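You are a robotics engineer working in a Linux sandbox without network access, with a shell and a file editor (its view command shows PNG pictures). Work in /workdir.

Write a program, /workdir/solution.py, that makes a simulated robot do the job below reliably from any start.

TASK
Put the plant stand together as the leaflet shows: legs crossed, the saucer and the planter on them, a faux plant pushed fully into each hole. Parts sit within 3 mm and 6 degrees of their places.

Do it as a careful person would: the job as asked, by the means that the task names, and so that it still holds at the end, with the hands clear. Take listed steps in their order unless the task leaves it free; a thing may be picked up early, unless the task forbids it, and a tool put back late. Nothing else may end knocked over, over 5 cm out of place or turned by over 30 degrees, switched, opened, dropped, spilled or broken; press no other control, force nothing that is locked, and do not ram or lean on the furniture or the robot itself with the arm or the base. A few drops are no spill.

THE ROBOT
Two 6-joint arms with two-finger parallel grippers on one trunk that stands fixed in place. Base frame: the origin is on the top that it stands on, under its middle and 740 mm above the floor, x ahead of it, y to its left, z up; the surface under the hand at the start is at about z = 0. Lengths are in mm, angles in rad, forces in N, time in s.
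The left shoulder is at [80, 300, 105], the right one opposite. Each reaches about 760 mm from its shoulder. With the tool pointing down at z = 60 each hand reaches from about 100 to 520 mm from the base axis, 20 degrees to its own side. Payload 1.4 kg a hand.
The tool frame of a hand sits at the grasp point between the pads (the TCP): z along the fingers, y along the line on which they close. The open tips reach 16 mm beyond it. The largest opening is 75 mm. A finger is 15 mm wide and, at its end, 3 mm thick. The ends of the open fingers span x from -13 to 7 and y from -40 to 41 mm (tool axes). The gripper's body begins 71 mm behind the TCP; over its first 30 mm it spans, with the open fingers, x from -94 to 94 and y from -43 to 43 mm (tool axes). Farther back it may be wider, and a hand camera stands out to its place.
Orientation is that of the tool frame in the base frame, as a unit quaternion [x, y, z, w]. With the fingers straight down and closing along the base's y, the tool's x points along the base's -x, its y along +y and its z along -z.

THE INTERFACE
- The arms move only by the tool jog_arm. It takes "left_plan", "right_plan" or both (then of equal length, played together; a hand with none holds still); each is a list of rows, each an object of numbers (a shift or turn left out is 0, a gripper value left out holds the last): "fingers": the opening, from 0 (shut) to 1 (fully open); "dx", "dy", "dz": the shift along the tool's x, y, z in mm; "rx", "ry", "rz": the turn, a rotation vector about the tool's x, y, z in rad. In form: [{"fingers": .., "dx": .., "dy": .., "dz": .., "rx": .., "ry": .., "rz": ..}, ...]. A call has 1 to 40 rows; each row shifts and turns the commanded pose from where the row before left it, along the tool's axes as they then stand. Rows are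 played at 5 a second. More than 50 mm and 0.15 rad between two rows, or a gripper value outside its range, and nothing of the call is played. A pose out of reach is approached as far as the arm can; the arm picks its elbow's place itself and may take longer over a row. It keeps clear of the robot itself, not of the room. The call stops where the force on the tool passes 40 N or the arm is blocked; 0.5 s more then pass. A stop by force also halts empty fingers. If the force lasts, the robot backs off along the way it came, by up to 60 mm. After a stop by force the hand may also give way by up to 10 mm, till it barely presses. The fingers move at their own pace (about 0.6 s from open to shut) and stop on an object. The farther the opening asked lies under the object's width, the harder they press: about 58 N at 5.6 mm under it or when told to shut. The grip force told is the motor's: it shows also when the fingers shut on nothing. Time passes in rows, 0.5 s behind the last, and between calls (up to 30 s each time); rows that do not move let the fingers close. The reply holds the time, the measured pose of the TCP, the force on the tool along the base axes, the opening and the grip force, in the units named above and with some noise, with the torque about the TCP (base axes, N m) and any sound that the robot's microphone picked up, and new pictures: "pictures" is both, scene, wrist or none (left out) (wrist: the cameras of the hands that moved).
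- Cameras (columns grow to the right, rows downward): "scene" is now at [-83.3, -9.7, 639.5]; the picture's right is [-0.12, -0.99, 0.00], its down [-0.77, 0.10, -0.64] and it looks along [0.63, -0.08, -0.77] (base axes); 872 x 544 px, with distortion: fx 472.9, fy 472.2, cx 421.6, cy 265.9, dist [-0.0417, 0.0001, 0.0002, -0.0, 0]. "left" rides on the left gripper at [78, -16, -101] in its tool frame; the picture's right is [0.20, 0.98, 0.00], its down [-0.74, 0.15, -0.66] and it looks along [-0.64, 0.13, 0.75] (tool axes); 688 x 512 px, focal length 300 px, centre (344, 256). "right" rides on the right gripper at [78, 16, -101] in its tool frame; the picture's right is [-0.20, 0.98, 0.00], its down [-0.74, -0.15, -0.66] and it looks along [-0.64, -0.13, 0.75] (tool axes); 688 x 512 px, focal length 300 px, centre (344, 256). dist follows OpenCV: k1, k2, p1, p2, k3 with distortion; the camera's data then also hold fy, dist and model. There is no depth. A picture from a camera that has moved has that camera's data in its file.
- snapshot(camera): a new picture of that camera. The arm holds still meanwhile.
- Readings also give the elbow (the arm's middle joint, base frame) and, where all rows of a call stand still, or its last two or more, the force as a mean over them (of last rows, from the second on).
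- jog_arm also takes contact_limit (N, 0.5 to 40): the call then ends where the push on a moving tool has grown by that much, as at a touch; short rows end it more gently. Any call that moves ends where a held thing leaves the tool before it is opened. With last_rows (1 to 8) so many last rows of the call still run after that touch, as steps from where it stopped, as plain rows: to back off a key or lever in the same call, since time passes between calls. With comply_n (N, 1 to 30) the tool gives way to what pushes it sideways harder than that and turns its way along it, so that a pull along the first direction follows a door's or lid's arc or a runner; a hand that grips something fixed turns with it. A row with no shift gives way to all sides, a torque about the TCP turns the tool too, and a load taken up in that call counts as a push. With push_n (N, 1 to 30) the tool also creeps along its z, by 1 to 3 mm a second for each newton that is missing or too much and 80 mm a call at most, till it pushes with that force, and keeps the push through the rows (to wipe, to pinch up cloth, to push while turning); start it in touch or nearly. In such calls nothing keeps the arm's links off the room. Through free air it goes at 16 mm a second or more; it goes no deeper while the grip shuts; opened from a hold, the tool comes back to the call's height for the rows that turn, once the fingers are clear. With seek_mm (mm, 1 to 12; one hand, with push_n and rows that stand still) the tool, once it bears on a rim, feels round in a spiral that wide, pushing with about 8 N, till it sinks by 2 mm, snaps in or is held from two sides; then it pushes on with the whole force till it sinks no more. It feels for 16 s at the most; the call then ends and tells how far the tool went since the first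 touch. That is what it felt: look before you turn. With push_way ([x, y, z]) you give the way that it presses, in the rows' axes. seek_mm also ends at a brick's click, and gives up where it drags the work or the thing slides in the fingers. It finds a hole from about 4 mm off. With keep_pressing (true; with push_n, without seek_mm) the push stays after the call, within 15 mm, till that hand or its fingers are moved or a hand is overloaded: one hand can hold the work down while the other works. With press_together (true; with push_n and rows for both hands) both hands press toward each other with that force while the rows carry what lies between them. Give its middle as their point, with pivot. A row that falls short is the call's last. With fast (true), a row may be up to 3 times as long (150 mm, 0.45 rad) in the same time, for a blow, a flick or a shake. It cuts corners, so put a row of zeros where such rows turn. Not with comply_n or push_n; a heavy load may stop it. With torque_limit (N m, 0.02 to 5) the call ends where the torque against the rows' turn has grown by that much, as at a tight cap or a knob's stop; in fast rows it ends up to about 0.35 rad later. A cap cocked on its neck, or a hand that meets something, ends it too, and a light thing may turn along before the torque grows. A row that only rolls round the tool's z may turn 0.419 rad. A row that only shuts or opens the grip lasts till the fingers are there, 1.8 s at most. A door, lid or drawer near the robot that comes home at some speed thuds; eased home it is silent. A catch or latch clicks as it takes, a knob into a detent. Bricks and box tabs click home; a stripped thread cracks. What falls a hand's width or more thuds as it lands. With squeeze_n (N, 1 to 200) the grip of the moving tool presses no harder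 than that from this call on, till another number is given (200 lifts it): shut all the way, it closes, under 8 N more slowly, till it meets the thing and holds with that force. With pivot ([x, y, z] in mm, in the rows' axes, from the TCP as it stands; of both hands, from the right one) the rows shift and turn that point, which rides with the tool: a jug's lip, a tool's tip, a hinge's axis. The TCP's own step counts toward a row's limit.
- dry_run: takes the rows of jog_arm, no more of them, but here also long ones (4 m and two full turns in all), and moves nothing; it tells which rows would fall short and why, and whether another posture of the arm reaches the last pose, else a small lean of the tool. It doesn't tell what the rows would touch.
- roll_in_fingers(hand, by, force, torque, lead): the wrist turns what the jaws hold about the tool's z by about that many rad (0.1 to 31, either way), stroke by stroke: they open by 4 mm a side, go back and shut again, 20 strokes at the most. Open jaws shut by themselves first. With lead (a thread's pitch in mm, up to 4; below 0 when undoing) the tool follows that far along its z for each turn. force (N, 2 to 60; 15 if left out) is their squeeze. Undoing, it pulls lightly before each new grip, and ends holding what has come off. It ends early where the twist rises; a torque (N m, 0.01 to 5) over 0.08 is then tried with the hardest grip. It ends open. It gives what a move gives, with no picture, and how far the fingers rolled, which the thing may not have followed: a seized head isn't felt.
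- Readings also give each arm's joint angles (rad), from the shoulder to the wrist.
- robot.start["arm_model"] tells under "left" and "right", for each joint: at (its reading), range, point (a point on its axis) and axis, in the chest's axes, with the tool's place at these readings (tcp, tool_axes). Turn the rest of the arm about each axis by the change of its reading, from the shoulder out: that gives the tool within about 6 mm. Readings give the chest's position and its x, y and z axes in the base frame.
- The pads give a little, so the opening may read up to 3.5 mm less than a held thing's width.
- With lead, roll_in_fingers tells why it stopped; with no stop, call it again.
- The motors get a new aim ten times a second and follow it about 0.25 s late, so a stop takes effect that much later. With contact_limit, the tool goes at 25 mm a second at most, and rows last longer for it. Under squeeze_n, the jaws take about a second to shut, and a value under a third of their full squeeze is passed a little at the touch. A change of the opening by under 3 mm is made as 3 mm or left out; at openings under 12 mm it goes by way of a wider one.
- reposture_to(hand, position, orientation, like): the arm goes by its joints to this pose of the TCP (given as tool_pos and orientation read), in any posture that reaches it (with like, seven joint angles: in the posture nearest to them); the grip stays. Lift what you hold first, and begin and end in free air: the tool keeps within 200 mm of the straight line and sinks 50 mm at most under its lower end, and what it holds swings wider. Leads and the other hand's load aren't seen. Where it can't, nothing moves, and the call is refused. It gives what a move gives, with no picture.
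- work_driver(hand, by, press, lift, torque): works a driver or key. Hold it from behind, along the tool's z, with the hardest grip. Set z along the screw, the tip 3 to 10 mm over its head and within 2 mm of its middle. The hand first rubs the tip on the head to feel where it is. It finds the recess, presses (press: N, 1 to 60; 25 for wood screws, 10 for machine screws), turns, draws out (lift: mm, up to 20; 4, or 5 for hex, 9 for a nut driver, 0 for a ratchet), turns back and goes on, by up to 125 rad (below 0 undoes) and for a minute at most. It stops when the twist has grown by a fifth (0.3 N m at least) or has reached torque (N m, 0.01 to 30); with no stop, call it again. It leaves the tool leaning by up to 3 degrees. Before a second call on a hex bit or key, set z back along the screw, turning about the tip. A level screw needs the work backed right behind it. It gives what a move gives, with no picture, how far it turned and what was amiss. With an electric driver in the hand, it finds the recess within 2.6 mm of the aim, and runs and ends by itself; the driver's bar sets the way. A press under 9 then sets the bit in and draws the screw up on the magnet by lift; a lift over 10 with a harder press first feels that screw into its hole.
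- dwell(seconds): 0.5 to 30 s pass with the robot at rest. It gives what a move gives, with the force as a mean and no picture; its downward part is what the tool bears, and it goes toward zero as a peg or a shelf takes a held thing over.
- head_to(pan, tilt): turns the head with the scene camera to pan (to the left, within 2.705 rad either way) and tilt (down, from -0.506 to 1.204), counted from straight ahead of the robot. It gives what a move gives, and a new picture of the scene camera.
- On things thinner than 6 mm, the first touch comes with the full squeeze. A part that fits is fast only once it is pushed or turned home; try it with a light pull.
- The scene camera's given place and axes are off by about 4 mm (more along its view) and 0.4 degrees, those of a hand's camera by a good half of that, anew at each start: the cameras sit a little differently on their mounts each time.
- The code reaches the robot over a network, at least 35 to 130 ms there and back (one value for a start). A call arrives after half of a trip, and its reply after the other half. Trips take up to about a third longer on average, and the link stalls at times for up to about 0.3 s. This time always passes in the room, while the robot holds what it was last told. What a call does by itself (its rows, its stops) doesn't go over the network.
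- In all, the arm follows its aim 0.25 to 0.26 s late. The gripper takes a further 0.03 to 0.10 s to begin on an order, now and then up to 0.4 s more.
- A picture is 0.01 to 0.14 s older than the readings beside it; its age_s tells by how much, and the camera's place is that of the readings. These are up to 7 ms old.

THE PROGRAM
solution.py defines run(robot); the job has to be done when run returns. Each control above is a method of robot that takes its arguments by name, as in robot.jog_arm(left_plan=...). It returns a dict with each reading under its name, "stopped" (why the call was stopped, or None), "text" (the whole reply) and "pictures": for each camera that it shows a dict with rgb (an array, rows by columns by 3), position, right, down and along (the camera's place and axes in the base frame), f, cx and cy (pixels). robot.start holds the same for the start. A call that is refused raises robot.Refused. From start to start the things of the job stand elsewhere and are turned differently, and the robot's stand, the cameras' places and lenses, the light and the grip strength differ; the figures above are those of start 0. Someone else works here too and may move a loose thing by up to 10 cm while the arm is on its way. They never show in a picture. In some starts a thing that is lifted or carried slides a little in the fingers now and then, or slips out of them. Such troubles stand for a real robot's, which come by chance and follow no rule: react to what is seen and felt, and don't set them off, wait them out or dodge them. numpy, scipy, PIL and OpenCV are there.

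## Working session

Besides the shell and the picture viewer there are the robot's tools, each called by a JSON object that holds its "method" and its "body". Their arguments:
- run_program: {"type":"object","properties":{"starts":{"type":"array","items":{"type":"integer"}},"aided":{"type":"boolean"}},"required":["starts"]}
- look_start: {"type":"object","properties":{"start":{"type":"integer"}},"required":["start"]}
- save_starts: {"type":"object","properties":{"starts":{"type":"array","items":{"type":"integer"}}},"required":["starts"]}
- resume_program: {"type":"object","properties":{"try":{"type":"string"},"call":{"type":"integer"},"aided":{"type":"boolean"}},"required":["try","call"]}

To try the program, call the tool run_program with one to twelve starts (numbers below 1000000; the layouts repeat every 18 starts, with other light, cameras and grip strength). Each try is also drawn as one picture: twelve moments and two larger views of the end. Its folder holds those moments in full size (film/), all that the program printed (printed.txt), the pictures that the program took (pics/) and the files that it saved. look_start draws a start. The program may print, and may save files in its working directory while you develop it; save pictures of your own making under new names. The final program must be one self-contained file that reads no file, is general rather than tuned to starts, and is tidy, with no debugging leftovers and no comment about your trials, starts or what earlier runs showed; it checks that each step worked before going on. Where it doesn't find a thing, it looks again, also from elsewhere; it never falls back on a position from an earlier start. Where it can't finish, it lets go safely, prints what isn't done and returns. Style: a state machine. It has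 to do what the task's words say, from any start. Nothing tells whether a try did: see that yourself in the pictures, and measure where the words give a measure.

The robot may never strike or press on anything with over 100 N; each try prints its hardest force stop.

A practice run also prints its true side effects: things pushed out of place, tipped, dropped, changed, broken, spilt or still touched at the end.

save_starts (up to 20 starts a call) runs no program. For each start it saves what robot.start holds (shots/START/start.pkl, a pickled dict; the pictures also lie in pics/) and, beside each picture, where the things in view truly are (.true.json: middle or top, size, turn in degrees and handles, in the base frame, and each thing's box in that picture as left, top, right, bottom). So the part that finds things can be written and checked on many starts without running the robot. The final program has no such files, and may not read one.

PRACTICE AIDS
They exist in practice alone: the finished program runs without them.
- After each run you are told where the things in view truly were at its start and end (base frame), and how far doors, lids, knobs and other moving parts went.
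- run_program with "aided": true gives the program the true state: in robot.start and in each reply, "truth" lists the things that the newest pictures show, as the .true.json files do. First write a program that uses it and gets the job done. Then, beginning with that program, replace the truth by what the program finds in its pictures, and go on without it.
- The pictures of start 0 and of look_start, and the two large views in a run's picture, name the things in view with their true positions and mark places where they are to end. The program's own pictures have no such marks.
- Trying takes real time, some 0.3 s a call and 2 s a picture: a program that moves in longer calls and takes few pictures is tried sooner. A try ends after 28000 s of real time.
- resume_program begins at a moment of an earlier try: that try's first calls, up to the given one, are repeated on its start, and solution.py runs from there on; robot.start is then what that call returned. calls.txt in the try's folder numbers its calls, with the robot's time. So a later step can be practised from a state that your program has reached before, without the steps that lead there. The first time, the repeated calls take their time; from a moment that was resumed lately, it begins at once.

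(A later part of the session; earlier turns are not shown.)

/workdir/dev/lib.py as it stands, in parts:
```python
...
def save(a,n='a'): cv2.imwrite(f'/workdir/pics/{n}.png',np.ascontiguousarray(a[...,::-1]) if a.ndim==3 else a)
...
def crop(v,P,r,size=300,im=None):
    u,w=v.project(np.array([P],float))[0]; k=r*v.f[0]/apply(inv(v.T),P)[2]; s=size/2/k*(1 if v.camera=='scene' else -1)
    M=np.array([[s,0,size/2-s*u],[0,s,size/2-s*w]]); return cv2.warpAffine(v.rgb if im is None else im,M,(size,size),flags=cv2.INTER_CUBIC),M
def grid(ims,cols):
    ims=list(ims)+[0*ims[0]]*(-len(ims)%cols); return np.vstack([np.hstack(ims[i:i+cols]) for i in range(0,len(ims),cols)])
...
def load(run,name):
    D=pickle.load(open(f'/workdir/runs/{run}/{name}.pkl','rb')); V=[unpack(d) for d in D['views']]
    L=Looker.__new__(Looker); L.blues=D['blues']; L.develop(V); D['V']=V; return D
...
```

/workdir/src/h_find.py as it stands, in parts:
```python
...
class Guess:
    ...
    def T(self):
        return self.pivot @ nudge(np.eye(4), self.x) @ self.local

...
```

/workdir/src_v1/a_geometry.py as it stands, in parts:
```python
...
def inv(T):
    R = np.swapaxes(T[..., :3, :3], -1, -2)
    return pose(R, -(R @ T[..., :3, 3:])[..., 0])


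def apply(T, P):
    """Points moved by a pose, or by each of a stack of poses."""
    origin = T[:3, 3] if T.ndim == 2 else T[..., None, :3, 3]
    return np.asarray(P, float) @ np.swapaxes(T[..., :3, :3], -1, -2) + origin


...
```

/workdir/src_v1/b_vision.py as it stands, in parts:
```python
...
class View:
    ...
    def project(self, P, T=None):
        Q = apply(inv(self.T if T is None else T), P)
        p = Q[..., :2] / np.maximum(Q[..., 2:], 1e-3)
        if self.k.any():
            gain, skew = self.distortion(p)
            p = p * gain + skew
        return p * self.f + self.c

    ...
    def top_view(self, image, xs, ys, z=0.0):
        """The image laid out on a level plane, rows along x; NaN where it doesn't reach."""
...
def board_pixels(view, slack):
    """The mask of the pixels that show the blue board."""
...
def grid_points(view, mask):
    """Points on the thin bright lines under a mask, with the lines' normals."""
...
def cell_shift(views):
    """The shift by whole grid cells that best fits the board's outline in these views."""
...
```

{"method": "run_program", "body": {"starts": [0,1,4,6,11,7,5,17,2,9,3,10], "aided": true}}

```text
start 0: the program ran to its end; ended at 754 s after 378 calls; force stops 0; side effects: none; picture: runs/023_start0/film.png
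truly, at the start (base frame, mm): crossing leg frame middle [428.0, -197.0, 69.0], turned 0.0 degrees; gilt saucer middle [266.0, 264.0, 14.0], turned 158.0 degrees; white planter middle [435.0, 290.0, 47.0], turned 170.0 degrees; faux cactus middle [436.0, 11.0, 21.0], turned 13.0 degrees; faux succulent middle [256.0, -356.0, 29.0], turned 55.0 degrees; faux succulent middle [124.0, -200.0, 29.0], turned 85.0 degrees; plant stand leaflet middle [638.0, 262.0, 133.0], turned -90.0 degrees; notched leg frame middle [368.0, 3.0, 69.0], turned -90.0 degrees; planter project board middle [368.0, 3.0, 15.0], turned -90.0 degrees
truly, at the end (base frame, mm): crossing leg frame middle [368.0, 4.0, 69.0], turned 0.0 degrees; gilt saucer middle [368.0, 3.0, 80.0], turned 178.0 degrees; white planter middle [367.0, 3.0, 117.0], turned 148.0 degrees; faux cactus middle [395.0, 2.0, 171.0], turned 109.0 degrees; faux succulent middle [353.0, -21.0, 151.0], turned -175.0 degrees; faux succulent middle [354.0, 27.0, 151.0], turned 148.0 degrees; notched leg frame middle [368.0, 4.0, 69.0], turned -90.0 degrees; plant stand leaflet middle [638.0, 262.0, 133.0], turned -90.0 degrees; planter project board middle [368.0, 3.0, 15.0], turned -90.0 degrees
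The plant stand is put together.

start 1: the program ran to its end; ended at 1037 s after 517 calls; force stops 0; side effects: none; picture: runs/023_start1/film.png
truly, at the start (base frame, mm): crossing leg frame middle [428.0, -97.0, 69.0], turned 0.0 degrees; gilt saucer middle [243.0, 322.0, 14.0], turned 142.0 degrees; white planter middle [449.0, 359.0, 47.0], turned 60.0 degrees; faux cactus middle [506.0, -32.0, 21.0], turned -53.0 degrees; faux succulent middle [103.0, -88.0, 29.0], turned -120.0 degrees; faux succulent middle [157.0, -196.0, 29.0], turned 52.0 degrees; notched leg frame middle [368.0, 103.0, 69.0], turned -90.0 degrees; planter project board middle [368.0, 103.0, 15.0], turned -90.0 degrees; plant stand leaflet middle [647.0, 370.0, 133.0], turned -90.0 degrees
truly, at the end (base frame, mm): crossing leg frame middle [369.0, 103.0, 69.0], turned 0.0 degrees; gilt saucer middle [368.0, 103.0, 80.0], turned 128.0 degrees; white planter middle [370.0, 103.0, 117.0], turned 30.0 degrees; faux cactus middle [398.0, 104.0, 171.0], turned 75.0 degrees; faux succulent middle [356.0, 79.0, 151.0], turned 46.0 degrees; faux succulent middle [356.0, 128.0, 151.0], turned 29.0 degrees; notched leg frame middle [368.0, 103.0, 69.0], turned -90.0 degrees; planter project board middle [368.0, 103.0, 15.0], turned -90.0 degrees; plant stand leaflet middle [647.0, 370.0, 133.0], turned -90.0 degrees
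approach: the succulent is not where it was
approach: the succulent has moved
approach: the succulent has moved
take_hold: the left arm was stopped: stopped in row 1 (left hand): the held thing left the tool; the commanded pose is now the measured one
approach: the succulent is not where it was
align: the succulent does not line up
The plant stand is put together.

start 4: the program ran to its end; ended at 847 s after 428 calls; force stops 0; side effects: none; picture: runs/023_start4/film.png
truly, at the start (base frame, mm): crossing leg frame middle [428.0, -97.0, 69.0], turned 0.0 degrees; gilt saucer middle [277.0, 349.0, 14.0], turned 62.0 degrees; white planter middle [452.0, 301.0, 47.0], turned -134.0 degrees; faux cactus middle [260.0, 231.0, 21.0], turned 125.0 degrees; faux succulent middle [222.0, -77.0, 35.0], turned -109.0 degrees; faux succulent middle [166.0, -170.0, 28.0], turned 143.0 degrees; notched leg frame middle [368.0, 103.0, 69.0], turned -90.0 degrees; planter project board middle [368.0, 103.0, 15.0], turned -90.0 degrees; plant stand leaflet middle [649.0, 367.0, 133.0], turned -90.0 degrees
truly, at the end (base frame, mm): crossing leg frame middle [368.0, 103.0, 69.0], turned 0.0 degrees; gilt saucer middle [369.0, 102.0, 80.0], turned 51.0 degrees; white planter middle [368.0, 102.0, 117.0], turned 149.0 degrees; faux cactus middle [396.0, 101.0, 171.0], turned 25.0 degrees; faux succulent middle [354.0, 78.0, 151.0], turned -64.0 degrees; faux succulent middle [355.0, 126.0, 151.0], turned -35.0 degrees; notched leg frame middle [368.0, 103.0, 69.0], turned -90.0 degrees; planter project board middle [368.0, 103.0, 15.0], turned -90.0 degrees; plant stand leaflet middle [649.0, 367.0, 133.0], turned -90.0 degrees
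carry: the left arm was stopped: stopped in row 5 (left hand): the held thing left the tool; the commanded pose is now the measured one
The plant stand is put together.

start 6: the program did not end by itself; ended at 118 s after 41 calls; force stops 0; side effects: none; picture: runs/023_start6/film.png
truly, at the start (base frame, mm): crossing leg frame middle [428.0, -97.0, 69.0], turned 0.0 degrees; gilt saucer middle [289.0, 321.0, 14.0], turned 72.0 degrees; white planter middle [457.0, 216.0, 47.0], turned 101.0 degrees; faux cactus middle [357.0, -16.0, 21.0], turned 115.0 degrees; faux succulent middle [145.0, -206.0, 29.0], turned 110.0 degrees; faux succulent middle [165.0, -80.0, 29.0], turned 83.0 degrees; notched leg frame middle [368.0, 103.0, 69.0], turned -90.0 degrees; planter project board middle [368.0, 103.0, 15.0], turned -90.0 degrees; plant stand leaflet middle [647.0, 291.0, 133.0], turned -89.0 degrees
truly, at the end (base frame, mm): crossing leg frame middle [428.0, -97.0, 69.0], turned 0.0 degrees; gilt saucer middle [289.0, 321.0, 14.0], turned 72.0 degrees; white planter middle [457.0, 216.0, 47.0], turned 101.0 degrees; faux cactus middle [357.0, -16.0, 21.0], turned 115.0 degrees; faux succulent middle [145.0, -206.0, 29.0], turned 110.0 degrees; faux succulent middle [165.0, -80.0, 29.0], turned 83.0 degrees; notched leg frame middle [368.0, 103.0, 69.0], turned -90.0 degrees; planter project board middle [368.0, 103.0, 15.0], turned -90.0 degrees; plant stand leaflet middle [647.0, 291.0, 133.0], turned -89.0 degrees

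start 11: the program ran to its end; ended at 865 s after 491 calls; force stops 0; side effects: none; picture: runs/023_start11/film.png
truly, at the start (base frame, mm): crossing leg frame middle [428.0, -197.0, 69.0], turned 0.0 degrees; gilt saucer middle [248.0, 176.0, 14.0], turned 81.0 degrees; white planter middle [448.0, 218.0, 47.0], turned -90.0 degrees; faux cactus middle [472.0, -14.0, 21.0], turned 23.0 degrees; faux succulent middle [123.0, -174.0, 29.0], turned 106.0 degrees; faux succulent middle [243.0, -381.0, 29.0], turned 49.0 degrees; plant stand leaflet middle [644.0, 209.0, 133.0], turned -92.0 degrees; notched leg frame middle [368.0, 3.0, 69.0], turned -90.0 degrees; planter project board middle [368.0, 3.0, 15.0], turned -90.0 degrees
truly, at the end (base frame, mm): crossing leg frame middle [368.0, 3.0, 69.0], turned 0.0 degrees; gilt saucer middle [366.0, 4.0, 80.0], turned 34.0 degrees; white planter middle [366.0, 3.0, 117.0], turned -89.0 degrees; faux cactus middle [394.0, 3.0, 171.0], turned -154.0 degrees; faux succulent middle [352.0, 26.0, 151.0], turned 168.0 degrees; faux succulent middle [353.0, -22.0, 151.0], turned 167.0 degrees; notched leg frame middle [368.0, 3.0, 69.0], turned -89.0 degrees; planter project board middle [368.0, 3.0, 15.0], turned -90.0 degrees
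align: the cactus does not line up
The plant stand is put together.

start 7: the program ran to its end; ended at 772 s after 418 calls; force stops 0; side effects: none; picture: runs/023_start7/film.png
truly, at the start (base frame, mm): crossing leg frame middle [428.0, -297.0, 69.0], turned 0.0 degrees; gilt saucer middle [278.0, 107.0, 14.0], turned 38.0 degrees; white planter middle [448.0, 118.0, 47.0], turned -90.0 degrees; faux cactus middle [319.0, -98.0, 21.0], turned 36.0 degrees; faux succulent middle [225.0, -324.0, 35.0], turned 83.0 degrees; notched leg frame middle [368.0, -97.0, 69.0], turned -90.0 degrees; planter project board middle [368.0, -97.0, 15.0], turned -90.0 degrees; plant stand leaflet middle [649.0, 178.0, 133.0], turned -91.0 degrees
truly, at the end (base frame, mm): crossing leg frame middle [368.0, -96.0, 69.0], turned 0.0 degrees; gilt saucer middle [368.0, -96.0, 80.0], turned -20.0 degrees; white planter middle [368.0, -97.0, 117.0], turned -89.0 degrees; faux cactus middle [369.0, -226.0, 21.0], turned -85.0 degrees; faux succulent middle [225.0, -324.0, 35.0], turned 83.0 degrees; faux succulent middle [153.0, -349.0, 29.0], turned -156.0 degrees; notched leg frame middle [368.0, -96.0, 69.0], turned -90.0 degrees; planter project board middle [368.0, -97.0, 15.0], turned -90.0 degrees
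align: the crossing leg frame does not line up
approach: the saucer is not where it was
align: the saucer does not line up
carry: the right arm was stopped: stopped in row 9 (right hand): the held thing left the tool; the commanded pose is now the measured one
Not in place: succulent, succulent, cactus

start 5: the program ran to its end; ended at 846 s after 426 calls; force stops 0; side effects: none; picture: runs/023_start5/film.png
truly, at the start (base frame, mm): crossing leg frame middle [428.0, 3.0, 69.0], turned 0.0 degrees; gilt saucer middle [247.0, 374.0, 14.0], turned -134.0 degrees; white planter middle [442.0, 472.0, 47.0], turned 41.0 degrees; faux cactus middle [480.0, 236.0, 21.0], turned -106.0 degrees; faux succulent middle [133.0, -9.0, 28.0], turned -122.0 degrees; faux succulent middle [118.0, -88.0, 29.0], turned 88.0 degrees; notched leg frame middle [368.0, 203.0, 69.0], turned -90.0 degrees; planter project board middle [368.0, 203.0, 15.0], turned -90.0 degrees; plant stand leaflet middle [638.0, 462.0, 133.0], turned -90.0 degrees
truly, at the end (base frame, mm): crossing leg frame middle [367.0, 203.0, 69.0], turned 0.0 degrees; gilt saucer middle [367.0, 203.0, 80.0], turned -141.0 degrees; white planter middle [367.0, 201.0, 117.0], turned 30.0 degrees; faux cactus middle [395.0, 201.0, 171.0], turned 39.0 degrees; faux succulent middle [353.0, 225.0, 151.0], turned -58.0 degrees; faux succulent middle [353.0, 177.0, 151.0], turned 27.0 degrees; notched leg frame middle [368.0, 203.0, 69.0], turned -90.0 degrees; planter project board middle [368.0, 203.0, 15.0], turned -90.0 degrees; plant stand leaflet middle [638.0, 462.0, 133.0], turned -90.0 degrees
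carry: the left arm was stopped: stopped in row 6 (left hand): the held thing left the tool; the commanded pose is now the measured one
The plant stand is put together.

start 17: the program ran to its end; ended at 705 s after 247 calls; force stops 0; side effects: ps base tipped; picture: runs/023_start17/film.png
truly, at the start (base frame, mm): crossing leg frame middle [428.0, -97.0, 69.0], turned 0.0 degrees; gilt saucer middle [308.0, 318.0, 14.0], turned -175.0 degrees; white planter middle [448.0, 318.0, 47.0], turned -90.0 degrees; faux cactus middle [429.0, 110.0, 21.0], turned 146.0 degrees; faux succulent middle [135.0, -107.0, 29.0], turned -140.0 degrees; faux succulent middle [179.0, -216.0, 29.0], turned -75.0 degrees; notched leg frame middle [368.0, 103.0, 69.0], turned -90.0 degrees; plant stand leaflet middle [641.0, 324.0, 133.0], turned -93.0 degrees; planter project board middle [368.0, 103.0, 15.0], turned -90.0 degrees
truly, at the end (base frame, mm): crossing leg frame middle [424.0, -73.0, 69.0], turned -97.0 degrees; gilt saucer middle [308.0, 318.0, 14.0], turned -175.0 degrees; white planter middle [448.0, 318.0, 47.0], turned -90.0 degrees; faux cactus middle [109.0, 298.0, 14.0], turned 176.0 degrees; faux succulent middle [135.0, -107.0, 29.0], turned -140.0 degrees; faux succulent middle [179.0, -216.0, 29.0], turned -75.0 degrees; notched leg frame middle [453.0, 121.0, 14.0], turned -109.0 degrees; planter project board middle [368.0, 103.0, 15.0], turned -90.0 degrees; plant stand leaflet middle [642.0, 324.0, 133.0], turned -93.0 degrees
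carry: the right arm was stopped: stopped in row 6 (right hand): the held thing left the tool; the commanded pose is now the measured one
align: the notched leg frame does not get to its place as it is held
park: the crossing leg frame is not where it was
Not in place: notched leg frame, crossing leg frame, saucer, planter, succulent, succulent, cactus

start 2: the program ran to its end; ended at 697 s after 339 calls; force stops 0; side effects: none; picture: runs/023_start2/film.png
truly, at the start (base frame, mm): crossing leg frame middle [428.0, -97.0, 69.0], turned 0.0 degrees; gilt saucer middle [253.0, 346.0, 14.0], turned 144.0 degrees; white planter middle [434.0, 372.0, 47.0], turned -95.0 degrees; faux cactus middle [455.0, 140.0, 21.0], turned 173.0 degrees; faux succulent middle [276.0, -281.0, 29.0], turned 11.0 degrees; faux succulent middle [166.0, -133.0, 29.0], turned -34.0 degrees; notched leg frame middle [368.0, 103.0, 69.0], turned -90.0 degrees; plant stand leaflet middle [638.0, 355.0, 133.0], turned -90.0 degrees; planter project board middle [368.0, 103.0, 15.0], turned -90.0 degrees
truly, at the end (base frame, mm): crossing leg frame middle [369.0, 103.0, 69.0], turned 0.0 degrees; gilt saucer middle [368.0, 102.0, 80.0], turned 173.0 degrees; white planter middle [368.0, 102.0, 117.0], turned -87.0 degrees; faux cactus middle [396.0, 103.0, 171.0], turned -1.0 degrees; faux succulent middle [355.0, 76.0, 151.0], turned 113.0 degrees; faux succulent middle [353.0, 125.0, 151.0], turned -7.0 degrees; notched leg frame middle [368.0, 103.0, 69.0], turned -90.0 degrees; planter project board middle [368.0, 103.0, 15.0], turned -90.0 degrees; plant stand leaflet middle [638.0, 355.0, 133.0], turned -90.0 degrees
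The plant stand is put together.

start 9: the program ran to its end; ended at 762 s after 380 calls; force stops 0; side effects: none; picture: runs/023_start9/film.png
truly, at the start (base frame, mm): crossing leg frame middle [428.0, -297.0, 69.0], turned 0.0 degrees; gilt saucer middle [266.0, 83.0, 14.0], turned 128.0 degrees; white planter middle [423.0, 108.0, 47.0], turned 178.0 degrees; faux cactus middle [485.0, -30.0, 21.0], turned -109.0 degrees; faux succulent middle [150.0, -445.0, 29.0], turned 3.0 degrees; faux succulent middle [184.0, -279.0, 29.0], turned -130.0 degrees; notched leg frame middle [368.0, -97.0, 69.0], turned -90.0 degrees; planter project board middle [368.0, -97.0, 15.0], turned -90.0 degrees; plant stand leaflet middle [638.0, 162.0, 133.0], turned -90.0 degrees
truly, at the end (base frame, mm): crossing leg frame middle [368.0, -98.0, 69.0], turned 0.0 degrees; gilt saucer middle [368.0, -98.0, 80.0], turned 29.0 degrees; white planter middle [369.0, -98.0, 117.0], turned 150.0 degrees; faux cactus middle [397.0, -97.0, 171.0], turned -158.0 degrees; faux succulent middle [355.0, -121.0, 151.0], turned 172.0 degrees; faux succulent middle [355.0, -74.0, 151.0], turned -107.0 degrees; notched leg frame middle [368.0, -97.0, 69.0], turned -90.0 degrees; planter project board middle [368.0, -97.0, 15.0], turned -90.0 degrees
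carry: the right arm was stopped: stopped in row 8 (right hand): the held thing left the tool; the commanded pose is now the measured one
The plant stand is put together.

start 3: the program ran to its end; ended at 716 s after 273 calls; force stops 0; side effects: none; picture: runs/023_start3/film.png
truly, at the start (base frame, mm): crossing leg frame middle [428.0, -97.0, 69.0], turned 0.0 degrees; gilt saucer middle [261.0, 337.0, 14.0], turned 4.0 degrees; white planter middle [445.0, 398.0, 47.0], turned 51.0 degrees; faux cactus middle [470.0, -56.0, 21.0], turned 130.0 degrees; faux succulent middle [216.0, -229.0, 29.0], turned -108.0 degrees; faux succulent middle [196.0, -125.0, 29.0], turned -53.0 degrees; notched leg frame middle [368.0, 103.0, 69.0], turned -90.0 degrees; planter project board middle [368.0, 103.0, 15.0], turned -90.0 degrees; plant stand leaflet middle [638.0, 362.0, 133.0], turned -90.0 degrees
truly, at the end (base frame, mm): crossing leg frame middle [369.0, 102.0, 69.0], turned 0.0 degrees; gilt saucer middle [368.0, 101.0, 80.0], turned -53.0 degrees; white planter middle [366.0, 104.0, 139.0], turned 15.0 degrees; faux cactus middle [465.0, -51.0, 21.0], turned 130.0 degrees; faux succulent middle [216.0, -229.0, 29.0], turned -108.0 degrees; faux succulent middle [196.0, -125.0, 29.0], turned -53.0 degrees; notched leg frame middle [368.0, 102.0, 69.0], turned -90.0 degrees; planter project board middle [368.0, 103.0, 15.0], turned -90.0 degrees; plant stand leaflet middle [638.0, 362.0, 133.0], turned -90.0 degrees
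carry: the left arm was stopped: stopped in row 22 (left hand): the held thing left the tool; the commanded pose is now the measured one
Not in place: planter, succulent, succulent, cactus

start 10: the program ran to its end; ended at 810 s after 447 calls; force stops 0; side effects: ps base tipped; picture: runs/023_start10/film.png
truly, at the start (base frame, mm): crossing leg frame middle [428.0, -97.0, 69.0], turned 0.0 degrees; gilt saucer middle [288.0, 278.0, 14.0], turned -90.0 degrees; white planter middle [452.0, 378.0, 47.0], turned 36.0 degrees; faux cactus middle [511.0, 55.0, 21.0], turned -24.0 degrees; faux succulent middle [69.0, -93.0, 28.0], turned 105.0 degrees; faux succulent middle [243.0, -143.0, 35.0], turned -53.0 degrees; notched leg frame middle [368.0, 103.0, 69.0], turned -90.0 degrees; planter project board middle [368.0, 103.0, 15.0], turned -90.0 degrees; plant stand leaflet middle [638.0, 362.0, 133.0], turned -90.0 degrees
truly, at the end (base frame, mm): crossing leg frame middle [329.0, -69.0, 28.0], turned -135.0 degrees; gilt saucer middle [288.0, 278.0, 14.0], turned -90.0 degrees; white planter middle [452.0, 378.0, 47.0], turned 36.0 degrees; faux cactus middle [518.0, 52.0, 20.0], turned -24.0 degrees; faux succulent middle [69.0, -93.0, 28.0], turned 105.0 degrees; faux succulent middle [243.0, -143.0, 35.0], turned -53.0 degrees; notched leg frame middle [421.0, 103.0, 14.0], turned -90.0 degrees; planter project board middle [368.0, 103.0, 15.0], turned -90.0 degrees; plant stand leaflet middle [638.0, 362.0, 133.0], turned -90.0 degrees
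carry: no free way for the right arm
align: the notched leg frame does not line up
release: the notched leg frame is not where it was
park: there is no spot for the notched leg frame
park: there is no spot for the notched leg frame
park: there is no spot for the notched leg frame
park: there is no spot for the notched leg frame
park: there is no spot for the notched leg frame
park: there is no spot for the notched leg frame
park: there is no spot for the notched leg frame
park: there is no spot for the notched leg frame
park: there is no spot for the notched leg frame
park: there is no spot for the notched leg frame
park: there is no spot for the notched leg frame
park: there is no spot for the notched leg frame
park: there is no spot for the notched leg frame
park: there is no spot for the notched leg frame
park: there is no spot for the notched leg frame
park: there is no spot for the notched leg frame
park: there is no spot for the notched leg frame
park: there is no spot for the notched leg frame
park: there is no spot for the notched leg frame
park: there is no spot for the notched leg frame
park: there is no spot for the notched leg frame
park: there is no spot for the notched leg frame
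park: there is no spot for the notched leg frame
park: there is no spot for the notched leg frame
park: there is no spot for the notched leg frame
park: there is no spot for the notched leg frame
park: there is no spot for the notched leg frame
Not in place: notched leg frame, crossing leg frame, saucer, planter, succulent, succulent, cactus
```

```bash
cd /workdir/runs; free -m; cat 023_start6/printed.txt | tail; tail -5 023_start6/log.txt | cut -c1-200; tail -3 023_start6/calls.txt; ls 023_start6 | head -20; echo; head -48 023_start10/log.txt | cut -c1-240
```

```text
               total        used        free      shared  buff/cache   available
Mem:            3984         363        3116          13         736        3621
Swap:              0           0           0
start 0s call0
learn 9s call4
39 114.0 s jog_arm
40 118.2 s jog_arm
41 118.4 s snapshot
calls.txt
film
film.png
log.txt
pics
printed.txt
search000.pkl
solution.py

start 0s call0
learn 9s call4
  located notc [ 0.3  0.3 62.6] t0 | cros [  60.4 -199.8   62.6] t0 | sauc [-79.8 175.3   8.5] t1 | plan [ 84.3 275.2  40.8] t1 | succ [-124.7 -246.    29.4] t1 | succ [-298.3 -195.9   21.4] t168 | cact [142.8 -48.1  14.4] t90
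choose 117s call41
approach 117s call41 cros l w75.0 
  look0 call45 ls 82 83 27 0 69 78 69 cros [  60.  -200.    62.7] t0.2 err[ 0.   0.  -0.3] yaw-0 t0
  look1 call48 ls 85 82 0 0 69 78 74 cros [  59.8 -200.1   62.5] t0.2 err[-0.2 -0.1 -0.5] yaw0 t0
  settle [-0.   0.1  0.1  1.  -0.1  0.9] 1 [-0.1  0.3 -0.1  0.  -0.9  0. ]
  settle [ 0.2  0.6 -0.1 -0.1  1.  -2.2] 1 [-0.4  0.2 -0.1  0.2 -0.8  0.3]
take_hold 158s call51 cros l w40.0 
decide 164s call53 cros l w15.4 
  look2 call55 ls 86 84 0 0 67 78 72 cros [  58.3 -196.5   79. ] t1.2 err[-0.7  0.5 -0. ] yaw0 t1
carry 164s call55 cros l w15.4 
  look3 call59 lrs 51 51 57 55 72 85 39 cros [ -4.6  -0.7 155. ] t1.5 err[-5.6 -0.7  4. ] yaw0 t1 | notc [ 0.2 -0.2 62.8] t0.6 err[ 0.2 -0.2 -0.2] yaw0 t0
align 180s call60 cros l w15.3 [ 1.5 33.2  2.5]
  look4 call62 lrs 54 49 39 70 55 89 54 cros [ 1.7  1.3 93.9] t2.6 err[-3.3 -0.7  1.9] yaw0 t3 | notc [ 0.1  0.  62.5] t0.2 err[ 0.1  0.  -0.5] yaw0 t0
  settle [ 0.1 -0.   0.  -1.6 -1.7  3.4] 8 [ 0.9 -0.   0.8 -1.5  1.  -2.5]
  look5 call72 lrs 58 72 38 74 62 89 53 cros [24.3 -0.5 97.8] t3.2 err[20.3  0.5 -0.2] yaw-1 t3 | notc [ 0.2  0.4 62.5] t0.1 err[ 0.2  0.4 -0.5] yaw-0 t0
  settle [-0.5 -0.  -0.3 -1.7 -2.6  1.4] 2 [ 0.6 -0.6  0.  -0.   0.2  0.9]
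  look6 call77 lrs 55 70 39 75 49 86 55 cros [ 0.4  0.2 96.6] t3.0 err[20.4  1.2 -0.4] yaw-0 t3 | notc [ 0.3  0.4 62.5] t0.2 err[ 0.3  0.4 -0.5] yaw-0 t0
lower 200s call77 cros l w15.3 [ 0.1 34.1  3. ]
seat 205s call79 cros l w15.3 [ 8.7 16.4  3.6]
  look7 call81 lrs 55 68 41 63 55 83 54 cros [ 9.2  1.2 77.3] t3.2 err[20.2  1.2  0.3] yaw-1 t3 | notc [ 8.  2. 64.] t9.2 err[-3.  2.  1.] yaw-5 t10
  press 6 [-0.   0.1  0.1  0.1  0.3 -0.4]
  look8 call87 lrs 55 70 41 64 57 86 74 cros [ 8.9  1.7 76.8] t3.3 err[19.9  1.7 -0.2] yaw-1 t3 | notc [ 8.7  2.3 63.5] t9.2 err[-2.3  2.3  0.5] yaw-4 t9
release 213s call87 cros l w15.3 [ 2.8 14.3  6.5]
  look9 call92 lrs 44 79 39 52 56 86 66 cros [ 2.6  1.5 73.1] t8.8 err[19.6  1.5 -0.9] yaw-0 t9 | notc [18.6  5.5 59.3] t5.6 err[17.6  5.5 -3.7] yaw3 t0
choose 223s call92 cros l w28.3 [15.4 10.6  8.9]
approach 223s call92 notc r w75.0 
  look10 call98 rs 70 94 51 64 74 80 27 notc [12.1  1.7 59.8] t1.5 err[11.1  1.7 -3.2] yaw5 t0
  look11 call101 rs 49 92 66 62 73 78 22 notc [13.1  1.7 61.3] t0.9 err[12.1  1.7 -1.7] yaw7 t0
  settle [ 0.8 -0.4  1.7  3.9  2.   5.2] 3 [ 0.6  0.5  0.5  0.1 -0.   1.7]
  settle [-0.1 -0.2 -0.2  2.6 -1.2 -3.6] 1 [ 0.5  0.2  0.3  0.2  0.1 -0.7]
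take_hold 254s call106 notc r w40.0 
decide 259s call108 notc r w15.3 
  look12 call110 rs 62 88 61 57 77 76 40 notc [ 6.6 -2.1 77. ] t1.8 err[20.6 -0.1 -1. ] yaw0 t2
carry 260s call110 notc r w15.3 
  TROUBLE Trouble('no free way for the right arm')
recover 260s call110 notc r w15.3 
choose 267s call112 notc r w15.3 [ 8.5 65.5  7.4]
decide 267s call112 notc r w15.3 
  look13 call114 rs 68 -- 48 59 76 78 0 notc [  7.8   4.9 129.6] t2.1 err[14.8  3.9  0.6] yaw1 t2
survey 268s call114 notc r w15.3 
  look14 call125 lllss 91 -- 85 74 78 89 23 
  located cros [ -44.6 -160.6   24. ] t90
choose 300s call125 notc r w15.4 [428.9 183.6  84.4]
decide 300s call125 notc r w15.4 
  look15 call127 r?s 87 17 68 73 73 80 0 notc [ -29.4 -427.3  247.1] t14.2 err[-1.4 -0.3  0.1] yaw-0 t14
```

```bash
cd /workdir/dev; export OMP_NUM_THREADS=1 OPENBLAS_NUM_THREADS=1; rm -f ../pics/a.png; python - <<'E'
from lib import *
ims=[]
for nm in ('look003','look004','look005'):
    D=load('023_start10',nm); V=D['V']
    print(nm,[ (v.camera,v.T[:3,3],v.doubt[3]) for v in V], D['tools'][0][:3,3])
    for v in V[:2]:
        im=v.rgb.copy()
        m=board_pixels(v,4); uv,n=grid_points(v,m)
        for p in uv[::2]: cv2.circle(im,tuple(int(x) for x in p),1,(255,0,0),-1)
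        P=np.array([(x,y,0) for x in range(-140,141,20) for y in range(-300,301,20)],float)
        ok=apply(inv(v.T),P)[:,2]>20
        for p in v.project(P[ok]): 
            if abs(p).max()<2000: cv2.circle(im,tuple(int(round(x)) for x in p),2,(0,0,255),-1)
        ims.append(cv2.resize(im[::-1,::-1],None,fx=.75,fy=.75,interpolation=cv2.INTER_AREA))
save(grid(ims,2))
E
```

```text
look003 [('left', array([-199.99,   -9.47,  180.33]), np.float64(0.001)), ('right', array([ 121.38, -103.15,  248.1 ]), np.float64(0.7)), ('scene', array([-456.59,  -92.96,  628.84]), np.float64(0.7))] [-71.82   1.22 199.14]
look004 [('left', array([-196.1 ,  -12.42,  114.62]), np.float64(0.001)), ('right', array([ 123.62, -102.4 ,  246.58]), np.float64(0.7)), ('scene', array([-455.94,  -90.3 ,  629.06]), np.float64(0.7))] [-69.08   3.42 137.23]
look005 [('left', array([-196.43,  -11.92,  120.37]), np.float64(0.001)), ('right', array([ 123.83, -102.81,  246.09]), np.float64(0.7)), ('scene', array([-456.6 ,  -95.19,  628.07]), np.float64(0.7))] [-69.24   2.61 142.87]
```

View /workdir/pics/a.png

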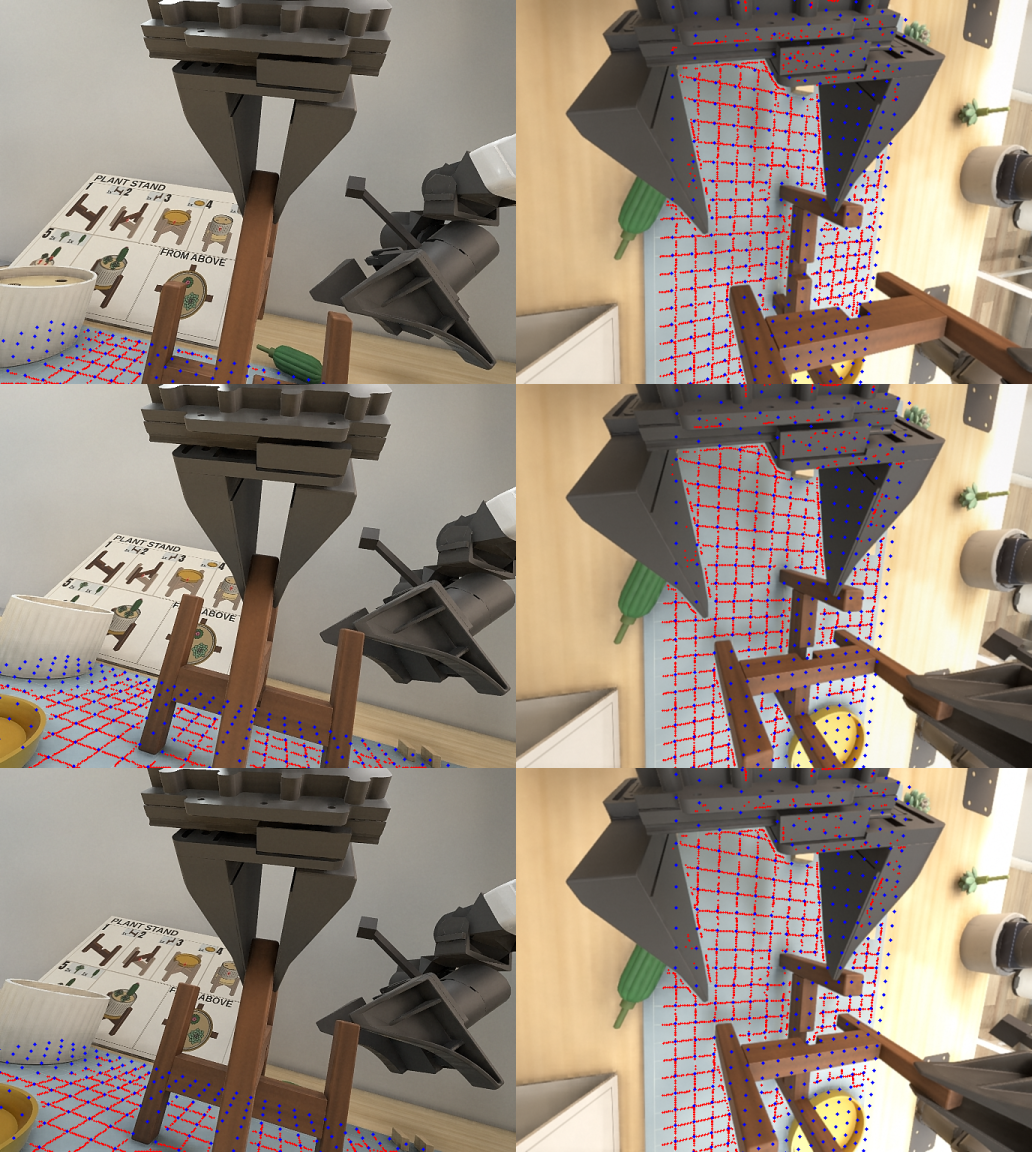

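```bash
cd /workdir/dev; export OMP_NUM_THREADS=1 OPENBLAS_NUM_THREADS=1; rm -f ../pics/a.png; python - <<'E'
from lib import *
D=load('023_start10','search000'); V=D['V']; ims=[]
def scores(views):
    xs, ys = np.arange(-228.0, 230, 4), np.arange(-378.0, 380, 4); evidence = 0
    for view in views:
        colours = view.colours(1.5); tint = colours - np.median(colours[view.board], 0); blue = tint[..., 1] - tint[..., 0]
        votes = (3.0 * (abs(blue) < 0.1) - (blue < -0.25)) * (tint[..., 2] > -0.5)
        evidence = evidence + np.nan_to_num(view.top_view(votes, xs, ys))
    return evidence,np.array([[evidence[abs(xs + 20*i) < 150][:, abs(ys + 20*j) < 300].sum() for j in (-1,0,1)] for i in (-2,-1,0,1,2)])
for v in V: v.board=board_pixels(v,4)
for cam in ('left','right','scene'):
    W=[v for v in V if v.camera==cam and v.doubt[3]<2]
    e,s=scores(W); print(cam,len(W),(s-s.max()).round().tolist())
    im=np.clip(128+e*20,0,255).astype(np.uint8); im=cv2.resize(im,None,fx=2.5,fy=2.5,interpolation=cv2.INTER_NEAREST); im=np.dstack([im]*3)
    cv2.rectangle(im,(int(80/4*2.5),int(80/4*2.5)),(int(680/4*2.5),int(380/4*2.5)),(255,0,0),1); ims.append(im)
    if cam!='scene': print([cell_shift([v]).tolist() for v in W])
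save(grid(ims,2))
E
```

```text
left 8 [[-18629.0, -16478.0, -18823.0], [-11321.0, -9161.0, -11694.0], [-2219.0, 0.0, -2735.0], [-10733.0, -8749.0, -11496.0], [-21021.0, -19256.0, -22003.0]]
[[0.0, 0.0], [0.0, 0.0], [0.0, -20.0], [0.0, 0.0], [0.0, 0.0], [0.0, 0.0], [0.0, 0.0], [0.0, 0.0]]
right 8 [[-15650.0, -11411.0, -14893.0], [-7832.0, -3192.0, -6952.0], [-4966.0, 0.0, -3909.0], [-13602.0, -9008.0, -12950.0], [-23204.0, -19097.0, -23038.0]]
[[0.0, 0.0], [0.0, 0.0], [0.0, 0.0], [0.0, 0.0], [-20.0, 0.0], [-20.0, -20.0], [0.0, 0.0], [0.0, 0.0]]
scene 1 [[-5482.0, -4614.0, -5340.0], [-3300.0, -2352.0, -3166.0], [-1021.0, 0.0, -888.0], [-2813.0, -1861.0, -2746.0], [-5066.0, -4201.0, -5074.0]]
```

View /workdir/pics/a.png

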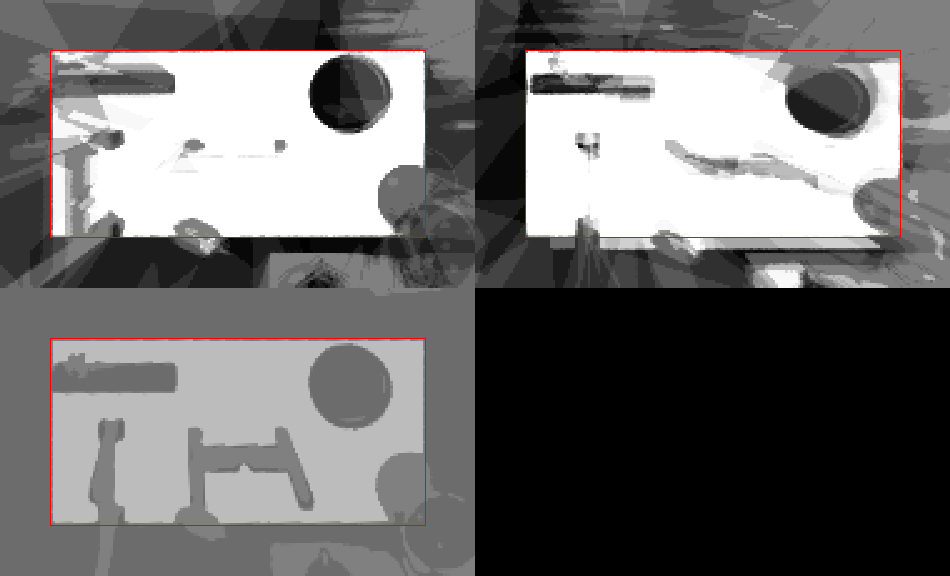

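```bash
cd /workdir/runs; sed -n 3,60p 023_start17/log.txt | grep -v "^  settle" | cut -c1-250 | head -48; echo; grep -A14 "REPLY" 023_start3/log.txt | cut -c1-250; tail -12 023_start3/log.txt | cut -c1-200
```

```text
  located notc [  60.4 -199.9   62.4] t0 | cros [ 0.4  0.2 62.6] t0 | sauc [-59.7 214.8   8.5] t0 | plan [ 80.3 215.   40.7] t1 | succ [-232.7 -210.2   22.3] t0 | succ [-188.5 -319.3   22.5] t1 | cact [61.4  7.5 14.2] t90
choose 117s call41
approach 117s call41 notc r w75.1 
  look0 call45 rs 53 42 72 85 74 76 0 notc [  60.9 -198.    62.5] t0.1 err[  60.9 -198.    -0.5] yaw89 t0
  look1 call48 rs 55 36 72 84 78 76 0 notc [  60.2 -197.1   62.8] t0.2 err[  60.2 -197.1   -0.2] yaw89 t0
take_hold 165s call53 notc r w40.0 
decide 170s call55 notc r w14.8 
  look2 call57 rs 63 36 72 84 78 76 0 notc [  64.  -197.6   81. ] t2.1 err[  64.  -197.6   18. ] yaw90 t0
carry 171s call57 notc r w14.8 
   REPLY 58 ['clock: 174.0', "right joints allow a turn about the tool's z of: [1.571, -2.618]", 'stopped in row 6 (right hand): the held thing left the tool; the commanded pose is now the measured one']
  TROUBLE Trouble('the right arm was stopped: stopped in row 6 (right hand): the held thing left the tool; the commanded pose is now the measured one')
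recover 174s call58 notc r w0.0 
choose 179s call61 notc r w0.0 
survey 179s call61 notc r w0.0 
  look3 call81 lllsrrrss -- 72 73 76 82 80 76 
  located notc [  59.7 -200.    69.8] t6
choose 241s call81 notc r w75.1 [208.7   7.3  87.8]
approach 241s call81 notc l w75.1 
  look4 call85 ls 82 81 0 0 76 78 21 notc [  58.7 -199.2   69.8] t6.6 err[  58.7 -199.2    6.8] yaw-88 t0
  look5 call88 ls 85 89 0 0 78 73 0 notc [  58.9 -199.5   69.6] t6.6 err[  58.9 -199.5    6.6] yaw-88 t0
take_hold 267s call94 notc l w40.0 
decide 272s call96 notc l w15.4 
  look6 call98 ls 87 86 0 23 78 76 0 notc [  56.5 -198.1   94.4] t6.5 err[  56.5 -198.1   31.4] yaw-88 t0
carry 273s call98 notc l w15.4 
  look7 call103 lrs 56 37 38 43 84 66 69 notc [  0.8   2.2 153.5] t0.1 err[  1.8 -11.8  90.5] yaw0 t0
align 298s call104 notc l w15.4 [26.5 76.9 15.6]
  look8 call106 lrs 60 45 35 36 84 76 71 notc [ 25.4  -9.2 143.3] t16.8 err[ -1.6 -15.2  77.3] yaw11 t14
  TROUBLE Trouble('the notched leg frame does not get to its place as it is held')
recover 299s call106 notc l w15.4 
choose 305s call108 notc l w15.4 [ 26.9 134.6  17. ]
decide 305s call108 notc l w15.4 
  look9 call110 l?s 83 6 66 76 86 43 0 notc [ 25.3 -12.2 197.7] t17.3 err[-59.7 -30.2 189.7] yaw18 t90
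park 312s call111 notc l w15.4 
  look10 call121 ls 78 -- 40 8 73 85 0 notc [  56.3 -180.    70.3] t7.7 err[ -28.7 -198.    62.3] yaw11 t90
  TROUBLE Trouble('the crossing leg frame is not where it was')
recover 334s call121 notc l w28.4 
choose 340s call123 notc l w28.4 
survey 340s call123 notc l w28.4 
  look11 call142 lllsrrrss 66 -- 66 71 80 85 -- 
  located cros [86.7 18.6  8.2] t90 | cact --
choose 393s call142 notc l w74.8 
survey 393s call142 notc l w74.8 
  look12 call178 lllslllrrrsrrrrrrs 64 65 71 71 59 62 -- 
  located cact --
choose 498s call178 notc l w74.8 
survey 498s call178 notc l w74.8 
  look13 call214 lllsllllrrrsrrrrrs 70 75 72 73 70 70 -- 
  located cact --

   REPLY 144 ['clock: 313.5', "left joints allow a turn about the tool's z of: [1.92, -2.269]", 'stopped in row 22 (left hand): the held thing left the tool; the commanded pose is now the measured one']
  TROUBLE Trouble('the left arm was stopped: stopped in row 22 (left hand): the held thing left the tool; the commanded pose is now the measured one')
recover 314s call144 plan l w0.0 
choose 316s call146 plan l w0.0 
survey 316s call146 plan l w0.0 
  look19 call165 lllsrrrss 71 77 46 -- 83 77 65 
  located plan --
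choose 362s call165 plan l w75.0 
survey 362s call165 plan l w75.0 
  look20 call203 lllslllllrrrsrrrrrs 77 81 50 -- 92 88 81 
  located plan --
choose 476s call203 plan l w75.0 
survey 476s call203 plan l w75.0 
  look21 call236 lllslllrrrsrr?rrrs 68 78 43 -- 86 87 89 
  located plan --
choose 476s call203 plan l w75.0 
survey 476s call203 plan l w75.0 
  look21 call236 lllslllrrrsrr?rrrs 68 78 43 -- 86 87 89 
  located plan --
choose 592s call236 plan l w75.0 
survey 592s call236 plan l w75.0 
  look22 call273 lllslllllrrrsrrrrrs 66 79 43 -- 80 87 83 
  located plan --
choose 716s call273 plan l w75.0 
survey 716s call273 plan l w75.0 
finish 716s call273 plan l w75.0 
END 716.2 
```

View /workdir/runs/023_start17/film.png

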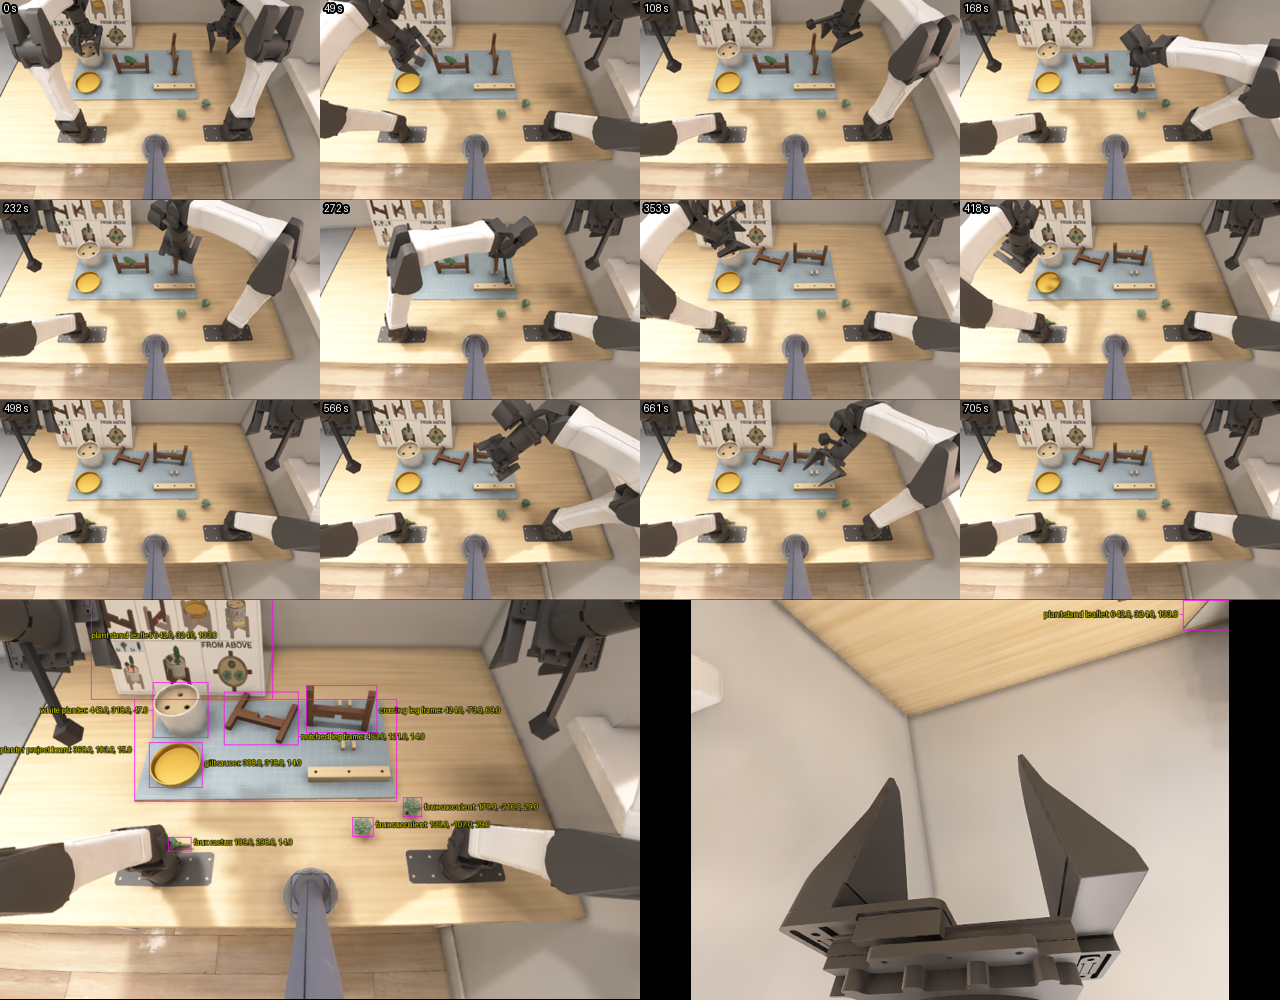

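```bash
cd /workdir/dev; export OMP_NUM_THREADS=1 OPENBLAS_NUM_THREADS=1; rm -f ../pics/a.png; python - <<'E'
from lib import *
D=load('023_start3','look019'); V=D['V']
print([t for t in D['truth'] if 'planter' in t['name']])
save(grid([crop(v,np.array([0,0,110.]),130,300)[0] for v in V[:8]],4))
E
cd ../runs; sed -n 3,200p 023_start7/log.txt | cut -c1-235 | awk '/^carry.*cros/{p=1} p' | head -42
```

```text
[{'name': 'white planter', 'centre': [366.0, 104.0, 139.0], 'size': [110.0, 110.0, 82.0], 'yaw': 15.0, 'tilt': 37, 'foot_top_z': [63.0, 214.0]}]
carry 206s call76 cros r w15.4 
  look7 call80 rls 94 84 0 66 29 86 86 cros [ -5.9  -0.4 143. ] t4.3 err[0.1 0.6 0. ] yaw-0 t4 | notc [ 0.3  0.1 62.6] t0.2 err[ 0.3  0.1 -0.4] yaw-0 t0
align 222s call81 cros r w15.4 [ 2.3 31.8  2.5]
  look8 call83 rls 95 84 0 37 48 85 83 cros [-1.3  0.7 94.1] t2.4 err[-0.3  0.7  0.1] yaw0 t2 | notc [-0.2  0.6 63. ] t0.0 err[-0.2  0.6 -0. ] yaw-0 t0
  settle [-0.2 -0.7 -0.1  1.4  0.2  3.1] 7 [-0.1 -0.4 -1.   0.2 -0.3 -0.4]
  look9 call92 rls 94 83 0 34 42 87 84 cros [-0.4  1.4 97.7] t2.4 err[-0.4  0.4  0.7] yaw0 t2 | notc [ 0.1  0.2 62.8] t0.0 err[ 0.1  0.2 -0.2] yaw-0 t0
  settle [-0.1 -0.5 -1.2  0.6 -1.  -0.4] 8 [ 0.2 -0.3 -0.5 -0.4  0.9  0.1]
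  look10 call102 rls 95 86 0 36 37 81 82 cros [ 0.4 -0.3 96.9] t2.2 err[ 0.4  0.7 -0.1] yaw0 t2 | notc [ 0.2  0.3 62.9] t0.1 err[ 0.2  0.3 -0.1] yaw-0 t0
  settle [ 0.1 -0.4 -0.5 -0.1  0.9  0.3] 1 [-0.1 -0.3 -0.3  0.1  0.4  0.2]
  look11 call105 rls 95 85 0 36 35 79 84 cros [ 0.3 -0.2 96.8] t2.5 err[0.3 0.8 0.8] yaw0 t3 | notc [ 0.1  0.5 63. ] t0.0 err[0.1 0.5 0. ] yaw-0 t0
  settle [-0.2 -0.4 -0.3 -0.1  0.8  0.4] 8 [-0.9 -0.7 -0.4  0.7 -0.6  0.4]
  look12 call115 rls 94 84 0 33 43 80 84 cros [-0.6  1.2 97. ] t3.1 err[0.4 0.2 0. ] yaw0 t3 | notc [ 0.3  0.2 62.7] t0.0 err[ 0.3  0.2 -0.3] yaw-0 t0
  settle [-0.9 -0.6 -0.5  1.1 -1.1  0.2] 4 [ 0.1 -0.2 -0.9 -0.  -0.2 -0.3]
  TROUBLE Trouble('the crossing leg frame does not line up')
recover 264s call119 cros r w15.4 
choose 268s call121 cros r w15.4 [ 2.9 87.8  2.3]
decide 268s call121 cros r w15.4 
  look13 call123 rs 88 79 0 56 60 83 82 cros [ -0.1  -2.  150.3] t2.3 err[-0.1  0.   0.3] yaw-0 t2
carry 275s call124 cros r w15.4 
  look14 call128 rls 92 86 74 76 58 81 86 cros [  0.4  -0.5 152.2] t0.4 err[-0.6  0.5  0.2] yaw0 t0 | notc [-0.2  0.5 62.9] t0.2 err[-0.2  0.5 -0.1] yaw-0 t0
align 285s call129 cros r w15.4 [ 2.4 33.2  1.7]
  look15 call131 rls 92 90 75 64 60 81 69 cros [-0.3 -2.2 95.6] t1.6 err[0.7 0.8 0.6] yaw0 t2 | notc [ 0.1  0.7 62.8] t0.1 err[ 0.1  0.7 -0.2] yaw-0 t0
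  settle [ 0.9 -0.3 -0.1  0.5  3.4  1.7] 2 [-0.3 -0.6 -0.1  0.1 -0.4  1. ]
  look16 call135 rls 92 91 74 62 56 83 79 cros [-0.1  1.5 96.2] t2.5 err[ 0.9 -0.5  0.2] yaw0 t3 | notc [ 0.5 -0.1 62.6] t0.1 err[ 0.5 -0.1 -0.4] yaw-0 t0
  settle [-0.3 -0.5 -0.2  0.8 -1.5  1. ] 2 [-0.  -0.3 -0.2  0.1 -0.3  0.5]
  look17 call139 rls 91 89 75 63 56 81 72 cros [ 0.4  0.6 96.8] t2.4 err[ 0.4 -0.4 -0.2] yaw0 t2 | notc [ 0.3  0.  62.7] t0.1 err[ 0.3  0.  -0.3] yaw-0 t0
lower 293s call139 cros r w15.4 [ 0.6 34.3  2.4]
seat 299s call141 cros r w15.4 [1.  0.4 0.6]
  press 3 [-0.  -0.  -0.3  0.9 -1.1  0. ]
  look18 call147 rls 90 88 73 63 58 77 82 cros [ 0.4 -0.2 63.1] t0.6 err[ 0.4 -0.2  0.1] yaw-0 t1 | notc [ 0.2 -0.2 62.7] t0.1 err[ 0.2 -0.2 -0.3] yaw-0 t0
release 305s call147 cros r w15.4 [0.2 0.6 0.6]
  look19 call152 rls 90 88 76 73 60 81 84 cros [ 0.3  0.1 62.7] t0.3 err[ 0.3  0.1 -0.3] yaw0 t0 | notc [-0.  -0.1 62.9] t0.1 err[-0.  -0.1 -0.1] yaw-0 t0
choose 315s call152 cros r w28.3 [0.4 0.2 0.3]
approach 315s call152 sauc r w28.3 
  look20 call157 rs 90 86 83 31 0 0 62 sauc [-90.  203.9   8.4] t0.4 err[ 0.  -0.1  0.4] yaw0 t0
  look21 call160 rs 87 86 -- 29 0 0 61 
  TROUBLE Trouble('the saucer is not where it was')
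recover 330s call160 sauc r w22.4 
choose 336s call162 sauc r w22.4 
survey 336s call162 sauc r w22.4 
  look22 call181 lllsrrrss 93 89 -- 78 68 89 82 
  located sauc [-62.8 151.5   6.8] t0
```

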